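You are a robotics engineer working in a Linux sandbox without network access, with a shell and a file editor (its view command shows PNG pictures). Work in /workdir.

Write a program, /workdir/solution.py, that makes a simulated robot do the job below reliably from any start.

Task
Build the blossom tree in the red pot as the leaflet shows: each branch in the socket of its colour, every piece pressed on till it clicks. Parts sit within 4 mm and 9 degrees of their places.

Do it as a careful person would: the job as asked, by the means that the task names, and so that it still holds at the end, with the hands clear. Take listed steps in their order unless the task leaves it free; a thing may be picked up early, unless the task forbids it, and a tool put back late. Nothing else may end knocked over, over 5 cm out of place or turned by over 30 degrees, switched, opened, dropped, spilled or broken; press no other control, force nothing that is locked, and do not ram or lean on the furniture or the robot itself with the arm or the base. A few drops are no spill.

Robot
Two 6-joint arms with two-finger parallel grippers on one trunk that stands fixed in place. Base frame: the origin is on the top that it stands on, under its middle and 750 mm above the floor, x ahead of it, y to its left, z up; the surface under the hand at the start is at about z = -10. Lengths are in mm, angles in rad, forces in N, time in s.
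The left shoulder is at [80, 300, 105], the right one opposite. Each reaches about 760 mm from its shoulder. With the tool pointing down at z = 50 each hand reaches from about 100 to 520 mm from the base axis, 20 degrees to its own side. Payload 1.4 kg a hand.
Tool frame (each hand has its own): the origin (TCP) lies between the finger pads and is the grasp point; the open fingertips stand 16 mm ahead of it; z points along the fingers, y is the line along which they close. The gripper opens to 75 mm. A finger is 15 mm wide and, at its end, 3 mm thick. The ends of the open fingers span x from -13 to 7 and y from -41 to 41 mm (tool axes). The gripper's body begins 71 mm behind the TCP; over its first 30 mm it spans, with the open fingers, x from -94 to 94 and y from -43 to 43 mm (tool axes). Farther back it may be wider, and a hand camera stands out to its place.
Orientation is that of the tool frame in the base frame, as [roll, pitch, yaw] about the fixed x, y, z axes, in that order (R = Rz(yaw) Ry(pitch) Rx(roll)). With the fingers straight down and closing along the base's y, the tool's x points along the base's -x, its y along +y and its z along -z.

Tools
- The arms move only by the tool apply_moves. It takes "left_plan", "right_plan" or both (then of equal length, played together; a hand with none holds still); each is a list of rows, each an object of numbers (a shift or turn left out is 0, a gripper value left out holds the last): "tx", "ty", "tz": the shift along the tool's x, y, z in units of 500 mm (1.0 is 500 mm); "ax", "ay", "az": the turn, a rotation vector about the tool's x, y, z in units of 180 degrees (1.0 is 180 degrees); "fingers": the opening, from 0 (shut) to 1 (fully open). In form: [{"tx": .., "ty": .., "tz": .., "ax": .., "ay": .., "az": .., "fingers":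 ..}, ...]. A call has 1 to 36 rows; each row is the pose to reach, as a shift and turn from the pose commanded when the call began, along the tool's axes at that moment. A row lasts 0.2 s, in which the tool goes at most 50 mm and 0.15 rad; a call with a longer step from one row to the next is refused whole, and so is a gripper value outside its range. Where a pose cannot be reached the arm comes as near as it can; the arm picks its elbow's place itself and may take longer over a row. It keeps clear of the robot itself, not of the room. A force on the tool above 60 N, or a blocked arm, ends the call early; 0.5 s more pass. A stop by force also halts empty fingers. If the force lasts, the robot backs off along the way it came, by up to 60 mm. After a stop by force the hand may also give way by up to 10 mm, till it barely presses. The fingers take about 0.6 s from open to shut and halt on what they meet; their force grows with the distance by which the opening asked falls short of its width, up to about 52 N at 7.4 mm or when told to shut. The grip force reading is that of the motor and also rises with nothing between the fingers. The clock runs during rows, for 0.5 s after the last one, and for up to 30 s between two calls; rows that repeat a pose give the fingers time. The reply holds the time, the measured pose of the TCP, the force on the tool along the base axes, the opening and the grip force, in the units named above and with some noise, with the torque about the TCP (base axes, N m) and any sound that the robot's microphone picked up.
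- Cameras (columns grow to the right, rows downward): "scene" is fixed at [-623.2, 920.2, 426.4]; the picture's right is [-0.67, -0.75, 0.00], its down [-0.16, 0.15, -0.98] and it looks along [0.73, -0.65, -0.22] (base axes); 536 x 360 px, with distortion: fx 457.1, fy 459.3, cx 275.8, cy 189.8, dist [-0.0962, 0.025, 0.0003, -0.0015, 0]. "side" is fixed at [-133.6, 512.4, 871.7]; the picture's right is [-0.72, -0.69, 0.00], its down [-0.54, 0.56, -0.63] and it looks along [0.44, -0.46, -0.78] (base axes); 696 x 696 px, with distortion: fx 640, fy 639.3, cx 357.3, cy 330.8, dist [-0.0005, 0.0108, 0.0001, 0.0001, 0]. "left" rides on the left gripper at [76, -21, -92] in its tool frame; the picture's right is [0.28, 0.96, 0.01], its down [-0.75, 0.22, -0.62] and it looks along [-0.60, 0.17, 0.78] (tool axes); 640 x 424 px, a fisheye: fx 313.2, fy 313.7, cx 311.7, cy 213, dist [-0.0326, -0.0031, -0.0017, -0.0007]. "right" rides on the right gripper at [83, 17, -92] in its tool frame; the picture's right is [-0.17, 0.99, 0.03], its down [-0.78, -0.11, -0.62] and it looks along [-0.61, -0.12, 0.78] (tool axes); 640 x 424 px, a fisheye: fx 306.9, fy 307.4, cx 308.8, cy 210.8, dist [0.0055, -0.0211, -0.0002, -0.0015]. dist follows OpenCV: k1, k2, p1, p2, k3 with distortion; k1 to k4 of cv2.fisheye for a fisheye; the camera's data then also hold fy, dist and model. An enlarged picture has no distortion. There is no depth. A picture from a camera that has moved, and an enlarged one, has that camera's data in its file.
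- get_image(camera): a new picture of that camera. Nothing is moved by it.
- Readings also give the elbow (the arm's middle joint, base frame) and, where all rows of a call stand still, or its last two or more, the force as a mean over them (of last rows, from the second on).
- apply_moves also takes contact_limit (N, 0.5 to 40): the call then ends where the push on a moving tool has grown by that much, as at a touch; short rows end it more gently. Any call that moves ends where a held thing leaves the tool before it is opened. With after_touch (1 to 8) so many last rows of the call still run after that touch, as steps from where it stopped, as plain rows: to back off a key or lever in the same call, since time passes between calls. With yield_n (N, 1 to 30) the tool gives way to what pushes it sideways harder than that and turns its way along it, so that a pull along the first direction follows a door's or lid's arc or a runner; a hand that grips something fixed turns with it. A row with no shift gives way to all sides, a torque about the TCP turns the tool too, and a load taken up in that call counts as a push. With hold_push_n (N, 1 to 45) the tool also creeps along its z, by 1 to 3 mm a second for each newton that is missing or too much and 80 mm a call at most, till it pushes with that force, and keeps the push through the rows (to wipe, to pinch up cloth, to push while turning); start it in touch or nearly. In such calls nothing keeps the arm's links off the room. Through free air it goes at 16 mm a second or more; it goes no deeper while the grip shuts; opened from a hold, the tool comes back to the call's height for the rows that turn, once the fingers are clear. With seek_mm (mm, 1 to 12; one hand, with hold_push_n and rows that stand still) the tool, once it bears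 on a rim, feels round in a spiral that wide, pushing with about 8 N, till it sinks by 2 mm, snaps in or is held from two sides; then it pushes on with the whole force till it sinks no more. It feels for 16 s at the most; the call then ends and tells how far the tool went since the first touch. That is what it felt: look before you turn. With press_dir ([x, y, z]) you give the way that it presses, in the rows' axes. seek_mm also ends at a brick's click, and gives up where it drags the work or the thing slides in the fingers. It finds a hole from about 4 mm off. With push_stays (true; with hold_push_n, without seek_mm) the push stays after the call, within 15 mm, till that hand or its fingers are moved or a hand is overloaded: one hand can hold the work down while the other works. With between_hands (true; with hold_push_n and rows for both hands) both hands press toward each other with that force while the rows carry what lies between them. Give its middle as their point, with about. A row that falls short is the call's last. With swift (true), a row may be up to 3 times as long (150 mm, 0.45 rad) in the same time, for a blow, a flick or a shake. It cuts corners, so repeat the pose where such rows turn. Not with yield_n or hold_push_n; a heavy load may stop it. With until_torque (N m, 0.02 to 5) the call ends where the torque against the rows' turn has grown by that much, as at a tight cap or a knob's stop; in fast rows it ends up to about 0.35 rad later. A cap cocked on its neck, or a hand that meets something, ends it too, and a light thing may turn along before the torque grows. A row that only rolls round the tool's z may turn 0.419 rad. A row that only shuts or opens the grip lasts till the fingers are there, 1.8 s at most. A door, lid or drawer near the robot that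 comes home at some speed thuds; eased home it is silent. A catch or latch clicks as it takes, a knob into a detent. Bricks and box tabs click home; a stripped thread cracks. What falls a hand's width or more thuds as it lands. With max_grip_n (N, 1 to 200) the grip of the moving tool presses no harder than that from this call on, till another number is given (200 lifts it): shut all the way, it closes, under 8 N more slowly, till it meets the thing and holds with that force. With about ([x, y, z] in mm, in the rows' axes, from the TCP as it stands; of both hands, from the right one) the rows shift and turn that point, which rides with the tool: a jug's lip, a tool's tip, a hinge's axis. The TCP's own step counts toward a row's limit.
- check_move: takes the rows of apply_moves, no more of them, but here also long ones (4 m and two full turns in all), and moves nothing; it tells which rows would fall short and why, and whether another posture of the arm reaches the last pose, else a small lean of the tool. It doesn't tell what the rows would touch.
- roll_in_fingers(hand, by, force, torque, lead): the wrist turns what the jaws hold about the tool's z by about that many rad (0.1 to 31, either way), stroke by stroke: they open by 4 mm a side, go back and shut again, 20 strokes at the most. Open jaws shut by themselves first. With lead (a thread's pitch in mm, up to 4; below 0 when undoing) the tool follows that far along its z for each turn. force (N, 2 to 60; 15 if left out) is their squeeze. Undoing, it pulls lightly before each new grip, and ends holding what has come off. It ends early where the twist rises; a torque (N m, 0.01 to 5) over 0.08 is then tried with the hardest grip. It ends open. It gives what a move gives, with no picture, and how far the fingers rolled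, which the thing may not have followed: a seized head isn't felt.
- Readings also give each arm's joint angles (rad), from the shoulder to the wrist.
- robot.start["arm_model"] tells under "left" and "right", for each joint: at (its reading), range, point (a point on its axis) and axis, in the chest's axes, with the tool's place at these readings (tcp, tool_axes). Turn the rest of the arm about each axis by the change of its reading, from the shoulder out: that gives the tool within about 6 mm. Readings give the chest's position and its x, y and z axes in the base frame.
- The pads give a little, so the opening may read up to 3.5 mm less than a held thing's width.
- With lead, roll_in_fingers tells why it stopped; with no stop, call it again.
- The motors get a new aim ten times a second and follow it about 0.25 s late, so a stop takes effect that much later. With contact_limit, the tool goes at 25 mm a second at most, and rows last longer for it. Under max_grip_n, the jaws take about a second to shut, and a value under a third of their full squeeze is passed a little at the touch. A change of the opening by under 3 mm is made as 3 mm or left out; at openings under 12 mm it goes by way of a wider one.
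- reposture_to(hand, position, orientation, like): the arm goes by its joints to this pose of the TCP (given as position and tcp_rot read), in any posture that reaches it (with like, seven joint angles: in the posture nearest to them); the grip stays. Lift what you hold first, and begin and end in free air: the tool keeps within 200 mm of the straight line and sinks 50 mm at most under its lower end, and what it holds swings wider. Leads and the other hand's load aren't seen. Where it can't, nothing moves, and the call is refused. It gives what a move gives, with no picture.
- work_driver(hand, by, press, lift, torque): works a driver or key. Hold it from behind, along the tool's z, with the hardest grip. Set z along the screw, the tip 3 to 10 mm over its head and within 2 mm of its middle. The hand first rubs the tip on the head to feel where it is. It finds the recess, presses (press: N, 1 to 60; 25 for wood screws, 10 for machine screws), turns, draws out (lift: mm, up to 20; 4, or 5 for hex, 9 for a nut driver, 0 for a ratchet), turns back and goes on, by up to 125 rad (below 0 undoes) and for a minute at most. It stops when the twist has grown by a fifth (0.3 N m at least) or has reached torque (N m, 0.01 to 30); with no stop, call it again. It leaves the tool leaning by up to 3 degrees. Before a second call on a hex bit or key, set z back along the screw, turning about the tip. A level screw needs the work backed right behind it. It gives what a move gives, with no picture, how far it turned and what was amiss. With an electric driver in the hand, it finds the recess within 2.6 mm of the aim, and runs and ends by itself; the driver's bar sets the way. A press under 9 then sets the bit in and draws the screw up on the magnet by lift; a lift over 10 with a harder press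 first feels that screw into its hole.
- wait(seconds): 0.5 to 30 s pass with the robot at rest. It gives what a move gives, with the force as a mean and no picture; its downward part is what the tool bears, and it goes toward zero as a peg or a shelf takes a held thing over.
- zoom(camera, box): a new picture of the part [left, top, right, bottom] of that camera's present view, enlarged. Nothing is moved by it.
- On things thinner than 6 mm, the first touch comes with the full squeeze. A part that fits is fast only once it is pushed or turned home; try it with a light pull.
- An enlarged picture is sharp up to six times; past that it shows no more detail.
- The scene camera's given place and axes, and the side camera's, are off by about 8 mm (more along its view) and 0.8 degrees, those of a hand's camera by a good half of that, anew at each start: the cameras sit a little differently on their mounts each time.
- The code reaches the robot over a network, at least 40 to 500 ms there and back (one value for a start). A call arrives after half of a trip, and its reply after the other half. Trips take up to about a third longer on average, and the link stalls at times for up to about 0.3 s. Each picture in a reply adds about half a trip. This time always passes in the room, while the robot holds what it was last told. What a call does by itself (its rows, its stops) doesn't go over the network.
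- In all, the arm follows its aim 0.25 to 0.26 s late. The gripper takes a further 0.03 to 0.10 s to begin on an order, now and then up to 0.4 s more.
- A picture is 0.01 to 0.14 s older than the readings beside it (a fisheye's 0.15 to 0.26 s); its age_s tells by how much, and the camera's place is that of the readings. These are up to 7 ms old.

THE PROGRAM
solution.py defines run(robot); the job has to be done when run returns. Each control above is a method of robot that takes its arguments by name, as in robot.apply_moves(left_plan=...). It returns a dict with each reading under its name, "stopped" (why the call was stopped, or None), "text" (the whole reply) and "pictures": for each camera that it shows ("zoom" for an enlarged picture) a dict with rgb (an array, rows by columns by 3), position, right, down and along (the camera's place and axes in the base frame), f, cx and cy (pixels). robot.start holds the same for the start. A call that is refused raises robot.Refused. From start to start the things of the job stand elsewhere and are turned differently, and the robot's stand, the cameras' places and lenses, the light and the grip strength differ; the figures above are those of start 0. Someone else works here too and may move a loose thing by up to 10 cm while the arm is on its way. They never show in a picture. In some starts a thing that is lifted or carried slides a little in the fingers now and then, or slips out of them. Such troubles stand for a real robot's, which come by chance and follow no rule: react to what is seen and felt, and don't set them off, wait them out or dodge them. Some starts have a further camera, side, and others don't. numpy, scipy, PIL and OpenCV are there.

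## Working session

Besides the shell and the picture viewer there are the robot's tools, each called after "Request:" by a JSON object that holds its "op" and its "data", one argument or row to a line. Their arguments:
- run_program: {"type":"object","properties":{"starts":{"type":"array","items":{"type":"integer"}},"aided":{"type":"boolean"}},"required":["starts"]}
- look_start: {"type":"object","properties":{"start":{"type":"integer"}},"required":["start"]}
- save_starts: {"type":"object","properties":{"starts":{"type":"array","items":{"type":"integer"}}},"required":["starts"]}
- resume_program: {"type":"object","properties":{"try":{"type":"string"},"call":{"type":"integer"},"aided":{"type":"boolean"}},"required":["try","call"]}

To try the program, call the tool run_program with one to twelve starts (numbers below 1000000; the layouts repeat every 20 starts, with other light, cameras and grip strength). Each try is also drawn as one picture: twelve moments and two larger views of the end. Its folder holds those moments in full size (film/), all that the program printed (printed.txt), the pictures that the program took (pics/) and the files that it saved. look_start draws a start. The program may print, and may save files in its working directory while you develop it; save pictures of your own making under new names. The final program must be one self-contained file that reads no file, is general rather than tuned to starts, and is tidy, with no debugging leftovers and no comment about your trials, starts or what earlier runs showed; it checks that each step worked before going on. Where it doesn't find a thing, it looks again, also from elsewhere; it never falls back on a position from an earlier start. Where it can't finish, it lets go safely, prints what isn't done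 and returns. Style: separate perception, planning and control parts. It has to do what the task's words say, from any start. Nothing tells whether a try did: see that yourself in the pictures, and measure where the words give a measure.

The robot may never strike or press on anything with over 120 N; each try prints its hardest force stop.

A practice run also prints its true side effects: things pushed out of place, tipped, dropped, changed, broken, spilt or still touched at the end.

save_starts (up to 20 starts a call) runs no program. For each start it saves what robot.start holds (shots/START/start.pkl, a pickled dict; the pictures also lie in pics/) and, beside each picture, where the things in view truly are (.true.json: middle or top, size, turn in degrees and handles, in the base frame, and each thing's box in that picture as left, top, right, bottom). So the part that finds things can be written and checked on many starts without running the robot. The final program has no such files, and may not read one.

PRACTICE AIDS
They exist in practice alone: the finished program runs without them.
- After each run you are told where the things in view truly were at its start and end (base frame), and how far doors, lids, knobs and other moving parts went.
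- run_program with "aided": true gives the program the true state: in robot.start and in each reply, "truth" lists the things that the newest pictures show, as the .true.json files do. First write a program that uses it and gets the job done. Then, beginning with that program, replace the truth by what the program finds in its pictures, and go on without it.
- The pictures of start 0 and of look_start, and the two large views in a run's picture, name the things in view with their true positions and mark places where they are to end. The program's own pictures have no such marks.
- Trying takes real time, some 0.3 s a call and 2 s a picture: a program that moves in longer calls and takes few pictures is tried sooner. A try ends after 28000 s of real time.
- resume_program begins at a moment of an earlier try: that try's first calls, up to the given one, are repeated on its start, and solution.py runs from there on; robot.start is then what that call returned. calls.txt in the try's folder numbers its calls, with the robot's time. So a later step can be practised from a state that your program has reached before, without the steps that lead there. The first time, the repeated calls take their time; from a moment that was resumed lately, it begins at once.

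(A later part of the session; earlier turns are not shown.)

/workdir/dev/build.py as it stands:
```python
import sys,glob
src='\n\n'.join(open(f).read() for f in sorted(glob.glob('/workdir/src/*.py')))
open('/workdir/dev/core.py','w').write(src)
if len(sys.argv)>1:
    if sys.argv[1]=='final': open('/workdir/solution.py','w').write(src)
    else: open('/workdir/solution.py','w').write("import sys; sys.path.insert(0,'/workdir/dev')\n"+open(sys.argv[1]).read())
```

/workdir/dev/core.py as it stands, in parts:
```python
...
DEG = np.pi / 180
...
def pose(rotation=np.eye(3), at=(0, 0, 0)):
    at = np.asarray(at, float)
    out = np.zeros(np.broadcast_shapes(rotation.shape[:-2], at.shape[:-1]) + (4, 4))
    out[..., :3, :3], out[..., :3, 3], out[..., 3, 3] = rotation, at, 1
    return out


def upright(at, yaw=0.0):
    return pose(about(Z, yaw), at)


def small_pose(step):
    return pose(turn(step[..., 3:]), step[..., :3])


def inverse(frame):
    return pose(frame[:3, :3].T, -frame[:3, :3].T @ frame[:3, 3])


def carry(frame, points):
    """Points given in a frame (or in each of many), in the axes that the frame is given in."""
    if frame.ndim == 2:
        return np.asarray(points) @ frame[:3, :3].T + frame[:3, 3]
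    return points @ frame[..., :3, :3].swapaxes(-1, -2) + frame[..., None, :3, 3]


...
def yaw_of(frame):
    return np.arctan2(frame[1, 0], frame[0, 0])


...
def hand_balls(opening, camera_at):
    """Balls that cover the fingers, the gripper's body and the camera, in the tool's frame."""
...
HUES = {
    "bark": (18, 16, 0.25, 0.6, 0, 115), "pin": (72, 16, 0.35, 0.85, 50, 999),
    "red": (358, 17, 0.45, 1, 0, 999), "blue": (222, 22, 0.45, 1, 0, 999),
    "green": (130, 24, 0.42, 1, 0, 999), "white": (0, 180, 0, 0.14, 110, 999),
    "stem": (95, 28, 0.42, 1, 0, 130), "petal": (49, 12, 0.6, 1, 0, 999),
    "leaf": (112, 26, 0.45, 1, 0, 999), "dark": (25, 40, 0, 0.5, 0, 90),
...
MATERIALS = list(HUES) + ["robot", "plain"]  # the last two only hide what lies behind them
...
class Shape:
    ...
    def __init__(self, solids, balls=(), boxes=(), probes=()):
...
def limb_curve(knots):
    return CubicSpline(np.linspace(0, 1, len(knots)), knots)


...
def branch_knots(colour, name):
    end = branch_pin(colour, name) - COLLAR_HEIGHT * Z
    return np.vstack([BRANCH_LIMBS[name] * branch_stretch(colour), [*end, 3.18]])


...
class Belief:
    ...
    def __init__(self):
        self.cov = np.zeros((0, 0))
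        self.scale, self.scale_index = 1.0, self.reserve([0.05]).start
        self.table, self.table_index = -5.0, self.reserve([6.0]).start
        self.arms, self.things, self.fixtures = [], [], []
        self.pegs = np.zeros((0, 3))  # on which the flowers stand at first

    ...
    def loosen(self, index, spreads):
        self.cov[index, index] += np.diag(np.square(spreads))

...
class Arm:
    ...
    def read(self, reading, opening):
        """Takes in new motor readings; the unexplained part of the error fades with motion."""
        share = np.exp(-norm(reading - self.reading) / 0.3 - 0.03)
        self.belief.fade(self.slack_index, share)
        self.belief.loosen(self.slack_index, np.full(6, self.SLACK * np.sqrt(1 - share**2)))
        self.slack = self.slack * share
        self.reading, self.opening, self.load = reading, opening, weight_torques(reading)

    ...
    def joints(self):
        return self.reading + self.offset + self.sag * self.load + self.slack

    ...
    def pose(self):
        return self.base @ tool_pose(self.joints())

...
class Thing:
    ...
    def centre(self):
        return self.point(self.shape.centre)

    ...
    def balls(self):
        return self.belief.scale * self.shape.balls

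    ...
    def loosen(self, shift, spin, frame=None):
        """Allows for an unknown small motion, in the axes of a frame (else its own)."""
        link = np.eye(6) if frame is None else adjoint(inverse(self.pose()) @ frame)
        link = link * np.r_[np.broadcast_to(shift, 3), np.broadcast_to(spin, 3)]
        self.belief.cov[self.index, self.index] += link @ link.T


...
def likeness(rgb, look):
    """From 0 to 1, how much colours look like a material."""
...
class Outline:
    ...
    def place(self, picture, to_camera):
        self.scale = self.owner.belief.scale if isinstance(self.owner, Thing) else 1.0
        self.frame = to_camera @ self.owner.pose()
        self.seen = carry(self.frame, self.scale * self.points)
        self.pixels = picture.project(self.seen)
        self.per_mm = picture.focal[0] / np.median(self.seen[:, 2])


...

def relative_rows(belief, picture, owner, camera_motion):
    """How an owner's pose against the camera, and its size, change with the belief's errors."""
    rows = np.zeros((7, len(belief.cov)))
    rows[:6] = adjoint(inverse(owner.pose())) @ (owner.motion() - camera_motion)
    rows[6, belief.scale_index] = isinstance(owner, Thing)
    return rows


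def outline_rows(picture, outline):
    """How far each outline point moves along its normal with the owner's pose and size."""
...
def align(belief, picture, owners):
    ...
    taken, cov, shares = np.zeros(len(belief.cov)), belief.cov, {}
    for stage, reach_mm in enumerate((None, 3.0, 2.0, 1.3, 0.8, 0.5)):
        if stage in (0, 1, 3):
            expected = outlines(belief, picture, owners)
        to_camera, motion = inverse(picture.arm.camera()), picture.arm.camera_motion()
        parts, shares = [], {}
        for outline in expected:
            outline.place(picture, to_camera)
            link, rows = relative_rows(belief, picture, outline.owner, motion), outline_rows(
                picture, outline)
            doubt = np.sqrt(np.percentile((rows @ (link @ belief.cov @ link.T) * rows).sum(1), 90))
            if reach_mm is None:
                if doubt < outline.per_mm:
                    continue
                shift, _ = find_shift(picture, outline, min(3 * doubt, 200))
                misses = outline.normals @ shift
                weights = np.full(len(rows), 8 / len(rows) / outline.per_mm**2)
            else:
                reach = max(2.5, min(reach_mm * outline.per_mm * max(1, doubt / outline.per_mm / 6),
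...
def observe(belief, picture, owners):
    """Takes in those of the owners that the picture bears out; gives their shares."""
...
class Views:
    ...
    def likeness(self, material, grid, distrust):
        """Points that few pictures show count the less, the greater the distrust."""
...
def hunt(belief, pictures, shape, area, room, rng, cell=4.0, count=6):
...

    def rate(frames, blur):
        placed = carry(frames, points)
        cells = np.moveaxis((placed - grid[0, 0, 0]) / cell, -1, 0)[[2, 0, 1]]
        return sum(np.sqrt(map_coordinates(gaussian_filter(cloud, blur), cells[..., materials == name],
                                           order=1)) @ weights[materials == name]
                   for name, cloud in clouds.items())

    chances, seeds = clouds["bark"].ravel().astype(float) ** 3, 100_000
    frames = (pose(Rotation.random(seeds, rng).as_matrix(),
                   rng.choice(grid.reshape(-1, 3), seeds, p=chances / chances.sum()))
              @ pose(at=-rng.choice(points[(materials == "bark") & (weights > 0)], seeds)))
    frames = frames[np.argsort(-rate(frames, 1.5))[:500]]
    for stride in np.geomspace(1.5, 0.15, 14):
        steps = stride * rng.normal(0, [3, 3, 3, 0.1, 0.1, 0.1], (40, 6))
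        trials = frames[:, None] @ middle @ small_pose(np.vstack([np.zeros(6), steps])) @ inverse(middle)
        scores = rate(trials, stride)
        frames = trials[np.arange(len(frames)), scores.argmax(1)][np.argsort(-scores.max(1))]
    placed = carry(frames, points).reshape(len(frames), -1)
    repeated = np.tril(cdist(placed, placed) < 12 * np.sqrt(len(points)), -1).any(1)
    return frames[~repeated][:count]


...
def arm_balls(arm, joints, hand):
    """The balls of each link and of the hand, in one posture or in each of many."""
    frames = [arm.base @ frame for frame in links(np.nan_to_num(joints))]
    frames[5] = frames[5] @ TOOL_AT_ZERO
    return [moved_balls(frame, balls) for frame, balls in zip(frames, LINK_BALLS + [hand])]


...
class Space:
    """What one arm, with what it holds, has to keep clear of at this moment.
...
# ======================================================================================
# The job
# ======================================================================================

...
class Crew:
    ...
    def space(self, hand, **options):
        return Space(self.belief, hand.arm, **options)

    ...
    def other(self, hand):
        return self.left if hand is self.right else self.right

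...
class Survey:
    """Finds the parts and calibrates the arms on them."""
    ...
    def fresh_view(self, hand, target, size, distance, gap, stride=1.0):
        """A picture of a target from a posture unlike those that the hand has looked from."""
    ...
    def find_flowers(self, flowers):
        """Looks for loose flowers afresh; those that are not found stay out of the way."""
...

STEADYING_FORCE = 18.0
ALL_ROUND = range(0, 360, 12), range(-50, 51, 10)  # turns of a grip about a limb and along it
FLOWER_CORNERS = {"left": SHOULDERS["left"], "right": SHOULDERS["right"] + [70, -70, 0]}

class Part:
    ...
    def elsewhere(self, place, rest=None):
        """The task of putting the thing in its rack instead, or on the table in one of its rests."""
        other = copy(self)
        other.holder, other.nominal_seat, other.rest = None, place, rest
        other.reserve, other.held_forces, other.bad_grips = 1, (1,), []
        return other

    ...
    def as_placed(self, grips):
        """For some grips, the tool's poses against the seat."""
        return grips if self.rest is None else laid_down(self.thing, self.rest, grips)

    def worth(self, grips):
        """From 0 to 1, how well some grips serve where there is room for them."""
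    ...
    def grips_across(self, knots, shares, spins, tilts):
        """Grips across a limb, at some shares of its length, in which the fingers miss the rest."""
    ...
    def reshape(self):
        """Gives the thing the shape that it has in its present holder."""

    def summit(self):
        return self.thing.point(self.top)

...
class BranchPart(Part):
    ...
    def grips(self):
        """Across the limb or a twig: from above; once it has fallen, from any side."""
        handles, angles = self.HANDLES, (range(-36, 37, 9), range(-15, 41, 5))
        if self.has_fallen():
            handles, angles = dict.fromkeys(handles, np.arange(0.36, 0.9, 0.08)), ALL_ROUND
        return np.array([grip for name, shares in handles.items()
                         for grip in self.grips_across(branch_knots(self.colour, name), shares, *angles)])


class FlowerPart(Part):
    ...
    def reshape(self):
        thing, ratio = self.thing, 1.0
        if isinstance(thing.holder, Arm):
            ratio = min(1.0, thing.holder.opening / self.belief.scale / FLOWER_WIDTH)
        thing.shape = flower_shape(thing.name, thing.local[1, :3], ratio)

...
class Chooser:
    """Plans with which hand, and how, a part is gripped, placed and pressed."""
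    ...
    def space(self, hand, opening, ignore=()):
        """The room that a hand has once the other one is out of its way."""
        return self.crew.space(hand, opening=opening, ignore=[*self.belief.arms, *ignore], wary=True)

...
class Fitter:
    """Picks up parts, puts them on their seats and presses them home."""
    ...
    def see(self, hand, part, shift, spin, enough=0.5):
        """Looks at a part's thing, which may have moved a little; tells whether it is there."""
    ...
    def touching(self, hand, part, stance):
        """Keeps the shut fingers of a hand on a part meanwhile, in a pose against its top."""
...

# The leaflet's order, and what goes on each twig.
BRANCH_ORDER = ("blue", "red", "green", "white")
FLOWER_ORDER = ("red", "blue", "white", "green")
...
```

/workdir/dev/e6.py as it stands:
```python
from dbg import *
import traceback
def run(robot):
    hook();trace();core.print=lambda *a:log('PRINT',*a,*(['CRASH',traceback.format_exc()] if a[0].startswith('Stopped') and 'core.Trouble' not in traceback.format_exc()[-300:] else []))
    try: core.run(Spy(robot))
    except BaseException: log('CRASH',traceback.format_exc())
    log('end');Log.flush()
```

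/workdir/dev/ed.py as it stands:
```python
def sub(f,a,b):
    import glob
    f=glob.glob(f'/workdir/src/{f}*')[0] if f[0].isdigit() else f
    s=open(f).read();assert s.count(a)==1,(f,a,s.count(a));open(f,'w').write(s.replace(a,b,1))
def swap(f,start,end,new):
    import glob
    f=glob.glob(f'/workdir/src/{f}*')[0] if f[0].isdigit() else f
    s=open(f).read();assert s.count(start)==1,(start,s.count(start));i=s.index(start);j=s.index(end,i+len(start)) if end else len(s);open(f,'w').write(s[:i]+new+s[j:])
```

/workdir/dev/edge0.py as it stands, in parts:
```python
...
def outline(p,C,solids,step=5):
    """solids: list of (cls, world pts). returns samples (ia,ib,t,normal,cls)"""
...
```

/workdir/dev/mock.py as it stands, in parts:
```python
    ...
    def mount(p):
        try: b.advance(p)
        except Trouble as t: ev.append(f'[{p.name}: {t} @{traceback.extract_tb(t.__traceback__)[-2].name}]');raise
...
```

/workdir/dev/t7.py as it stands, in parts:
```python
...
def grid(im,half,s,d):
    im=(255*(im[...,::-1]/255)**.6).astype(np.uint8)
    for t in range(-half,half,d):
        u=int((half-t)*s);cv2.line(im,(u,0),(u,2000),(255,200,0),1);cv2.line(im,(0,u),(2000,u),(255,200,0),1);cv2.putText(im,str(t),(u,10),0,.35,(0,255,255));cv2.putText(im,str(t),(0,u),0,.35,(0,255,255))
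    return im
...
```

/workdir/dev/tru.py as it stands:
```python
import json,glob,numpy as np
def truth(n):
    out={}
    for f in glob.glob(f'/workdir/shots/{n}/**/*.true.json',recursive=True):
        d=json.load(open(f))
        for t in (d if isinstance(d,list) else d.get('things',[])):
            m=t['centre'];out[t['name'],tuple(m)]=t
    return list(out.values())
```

```bash
cd /workdir/dev; cat > lint.py <<'EOF'
import ast,re,glob,collections
src=open('core.py').read();t=ast.parse(src);words=collections.Counter(re.findall(r'[A-Za-z_]\w*',re.sub(r'"""[\s\S]*?"""|#.*','',src)))
names=set()
for n in ast.walk(t):
    if isinstance(n,(ast.FunctionDef,ast.ClassDef)): names.add(n.name)
    if isinstance(n,ast.Name) and isinstance(n.ctx,ast.Store): names.add(n.id)
    if isinstance(n,ast.Attribute) and isinstance(n.ctx,ast.Store): names.add(n.attr)
    if isinstance(n,ast.alias): names.add(n.asname or n.name)
print('unused',[n for n in names if words[n]<2])
for f in ast.walk(t):
    if isinstance(f,ast.FunctionDef):
        st={n.id for n in ast.walk(f) if isinstance(n,ast.Name) and isinstance(n.ctx,ast.Store)}|{a.arg for a in f.args.args}
        ld={n.id for n in ast.walk(f) if isinstance(n,ast.Name) and isinstance(n.ctx,ast.Load)}
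        if st-ld-{'_','self'}: print(f.name,st-ld-{'_','self'})
for f in sorted(glob.glob('../src/*.py')):
    for i,l in enumerate(open(f),1):
        if len(l)>101: print(f[7:9],i,l.rstrip())
EOF
python3 lint.py
```

```text
unused []
relative_rows {'picture'}
30 395         like, own = likeness(small, HUES[MATERIALS[material]]), outline.materials[chosen] == material
30 592         return sum(np.sqrt(map_coordinates(gaussian_filter(cloud, blur), cells[..., materials == name],
30 603         trials = frames[:, None] @ middle @ small_pose(np.vstack([np.zeros(6), steps])) @ inverse(middle)
40 60                 body = arm_balls(other, other.joints(), hand_balls(other.opening, other.mount[:3, 3]))
50 128         self.bias = 0.4 * self.bias + 0.6 * (self.aim - self.arm.reading - self.drag * self.friction)
50 163         """Homes in on a true tool pose, till a point of the tool is right above or below its place."""
60 208             picture = self.fresh_view(left, thing.centre(), 1.3 * thing.shape.size, (150, 240), 30.0)
60 218         """Looks whether the pot, with all that is on it, is still in its place; else searches it."""
70 31         """The task of putting the thing in its rack instead, or on the table in one of its rests."""
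70 60         curve, balls, grips = limb_curve(self.belief.scale * np.array(knots)), self.thing.balls(), []
70 125         """From above across the fork; once it has fallen, from any side at the fork or the crown."""
70 130         return np.array([grip for handle in handles for grip in self.grips_across(*handle, *ALL_ROUND)])
70 158                          for grip in self.grips_across(branch_knots(self.colour, name), shares, *angles)])
70 171         super().__init__(f"{flower.name} on the {holder.name} ({twig})", flower, holder, pose(at=pin))
70 212         return self.crew.space(hand, opening=opening, ignore=[*self.belief.arms, *ignore], wary=True)
70 295         stops += [part.elsewhere(upright(place, yaw_of(rack) + yaw * DEG), rest) for rest in part.rests
70 483         """Brings the other hand's camera to see a seat from the side, clear of the pressing hand."""
70 502             thing.loosen(share * np.array([2.5, 0.4, 2.5]) + 0.1, share * np.array([2, 4, 2]) * DEG + 0.005,
70 602                 stack.enter_context(self.touching(helper, anchor, pose(at=-anchor.summit()) @ helper_tool))
80 13         self.belief, self.survey, self.chooser = self.crew.belief, Survey(self.crew), Chooser(self.crew)
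80 143         if carrier and (isinstance(trouble, BadGrip) or not self.fitter.see(carrier, part, 2, 5 * DEG)):
80 153                 self.survey.find_flowers([f for f in self.flowers if not (f.holder or f.turn_known)])
```

```bash
cd /workdir/dev; cat > q.py <<'EOF'
from ed import *
sub('30','def relative_rows(belief, picture, owner','def relative_rows(belief, owner')
sub('30','''            link, rows = relative_rows(belief, picture, outline.owner, motion), outline_rows(
                picture, outline)
''','''            link = relative_rows(belief, outline.owner, motion)
            rows = outline_rows(picture, outline)
''')
sub('30','''        like, own = likeness(small, HUES[MATERIALS[material]]), outline.materials[chosen] == material
''','''        like = likeness(small, HUES[MATERIALS[material]])
        own = outline.materials[chosen] == material
''')
swap('30','''        placed = carry(frames, points)
        cells''','''    chances, seeds''','''        cells = np.moveaxis((carry(frames, points) - grid[0, 0, 0]) / cell, -1, 0)[[2, 0, 1]]
        total = 0
        for material, cloud in clouds.items():
            own = materials == material
            shown = map_coordinates(gaussian_filter(cloud, blur), cells[..., own], order=1)
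            total = total + np.sqrt(shown) @ weights[own]
        return total

''')
sub('30','''        steps = stride * rng.normal(0, [3, 3, 3, 0.1, 0.1, 0.1], (40, 6))
        trials = frames[:, None] @ middle @ small_pose(np.vstack([np.zeros(6), steps])) @ inverse(middle)
''','''        steps = np.vstack([np.zeros(6), stride * rng.normal(0, [3, 3, 3, 0.1, 0.1, 0.1], (40, 6))])
        trials = frames[:, None] @ middle @ small_pose(steps) @ inverse(middle)
''')
sub('40','''                body = arm_balls(other, other.joints(), hand_balls(other.opening, other.mount[:3, 3]))
''','''                hand = hand_balls(other.opening, other.mount[:3, 3])
                body = arm_balls(other, other.joints(), hand)
''')
sub('50','''        self.bias = 0.4 * self.bias + 0.6 * (self.aim - self.arm.reading - self.drag * self.friction)
''','''        lag = self.aim - self.arm.reading - self.drag * self.friction
        self.bias = 0.4 * self.bias + 0.6 * lag
''')
sub('50','till a point of the tool is right above or below its place.','till a point of the tool is plumb with its place.')
sub('60','''            picture = self.fresh_view(left, thing.centre(), 1.3 * thing.shape.size, (150, 240), 30.0)
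            observe(belief, picture, belief.things)
''','''            view = self.fresh_view(left, thing.centre(), 1.3 * thing.shape.size, (150, 240), 30.0)
            observe(belief, view, belief.things)
''')
sub('60','Looks whether the pot, with all that is on it, is still in its place; else searches it.','Looks whether the pot, with all that is on it, is still in place; else searches it.')
sub('70','The task of putting the thing in its rack instead, or on the table in one of its rests.','The task of putting the thing in its rack instead, or on the table in a rest.')
sub('70','''        curve, balls, grips = limb_curve(self.belief.scale * np.array(knots)), self.thing.balls(), []
''','''        curve, balls = limb_curve(self.belief.scale * np.array(knots)), self.thing.balls()
        grips = []
''')
sub('70','From above across the fork; once it has fallen, from any side at the fork or the crown.','From above across the fork; once it has fallen, from any side at fork or crown.')
sub('70','''        return np.array([grip for handle in handles for grip in self.grips_across(*handle, *ALL_ROUND)])''','''        return np.vstack([self.grips_across(*handle, *ALL_ROUND) for handle in handles])''')
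sub('70','''        return np.array([grip for name, shares in handles.items()
                         for grip in self.grips_across(branch_knots(self.colour, name), shares, *angles)])''','''        return np.vstack([self.grips_across(branch_knots(self.colour, name), shares, *angles)
                          for name, shares in handles.items()])''')
sub('70','''> -0.8]
        return grips
''','''> -0.8]
        return np.reshape(grips, (-1, 4, 4))
''')
sub('70','''        super().__init__(f"{flower.name} on the {holder.name} ({twig})", flower, holder, pose(at=pin))
''','''        name = f"{flower.name} on the {holder.name} ({twig})"
        super().__init__(name, flower, holder, pose(at=pin))
''')
sub('70','''        return self.crew.space(hand, opening=opening, ignore=[*self.belief.arms, *ignore], wary=True)''','''        return Space(self.belief, hand.arm, opening, [*self.belief.arms, *ignore], wary=True)''')
sub('70','''        stops += [part.elsewhere(upright(place, yaw_of(rack) + yaw * DEG), rest) for rest in part.rests
                  for yaw in (0, 45, -45, 90, -90, 135, -135, 180) for place in places]''','''        yaws = yaw_of(rack) + np.array([0, 45, -45, 90, -90, 135, -135, 180]) * DEG
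        stops += [part.elsewhere(upright(place, yaw), rest)
                  for rest in part.rests for yaw in yaws for place in places]''')
sub('70',"Brings the other hand's camera to see a seat from the side, clear of the pressing hand.","Brings the other hand's camera to see a seat from the side, out of the way.")
sub('70','''            thing.loosen(share * np.array([2.5, 0.4, 2.5]) + 0.1, share * np.array([2, 4, 2]) * DEG + 0.005,
                         hand.arm.pose())''','''            thing.loosen(share * np.array([2.5, 0.4, 2.5]) + 0.1,
                         share * np.array([2, 4, 2]) * DEG + 0.005, hand.arm.pose())''')
sub('70','''                stack.enter_context(self.touching(helper, anchor, pose(at=-anchor.summit()) @ helper_tool))''','''                helper_stance = pose(at=-anchor.summit()) @ helper_tool
                stack.enter_context(self.touching(helper, anchor, helper_stance))''')
sub('80','''        self.belief, self.survey, self.chooser = self.crew.belief, Survey(self.crew), Chooser(self.crew)
        self.fitter = Fitter(self.crew, self.chooser)''','''        self.survey, self.chooser = Survey(self.crew), Chooser(self.crew)
        self.belief, self.fitter = self.crew.belief, Fitter(self.crew, self.chooser)''')
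sub('80','''        if carrier and (isinstance(trouble, BadGrip) or not self.fitter.see(carrier, part, 2, 5 * DEG)):''','''        if carrier and (isinstance(trouble, BadGrip)
                        or not self.fitter.see(carrier, part, 2, 5 * DEG)):''')
sub('80','''                self.survey.find_flowers([f for f in self.flowers if not (f.holder or f.turn_known)])''','''                self.survey.find_flowers([flower for flower in self.flowers
                                          if not (flower.holder or flower.turn_known)])''')
# section banners
bar='# '+'='*86+'\n'
sub('60',bar+'# The job\n'+bar,bar+'# The job: moving about and finding the parts\n'+bar)
sub('70','STEADYING_FORCE = 18.0\n',bar+'# The job: the parts, how each is handled (Chooser plans it, Fitter does it)\n'+bar+'\nSTEADYING_FORCE = 18.0\n')
sub('80',"# The leaflet's order",bar+"# The job: the leaflet's steps\n"+bar+"\n# The leaflet's order")
EOF
python3 q.py; python3 build.py e6.py; python3 lint.py; (HARD=1 timeout 550 python3 mock.py 22 33) 2>&1 | tail
```

```text
unused []
22 turn-22 lllllr(rG4)r(r-9)r(rB5)l(l-9)r(r-9)l(lR5)r(r-9)r(rB4)r(rB5)r(lR1)r(l-9)l(lR5)rr 436s robot 1390s
33 turn0 lllllr(rG2)r(r-9)r(rB6)r(r-9)r(r-9)r(lR5)r(r-9)r(rB5)r(rB6)r(lR2)r(l-9)r(lR6)rr 417s robot 1342s
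```

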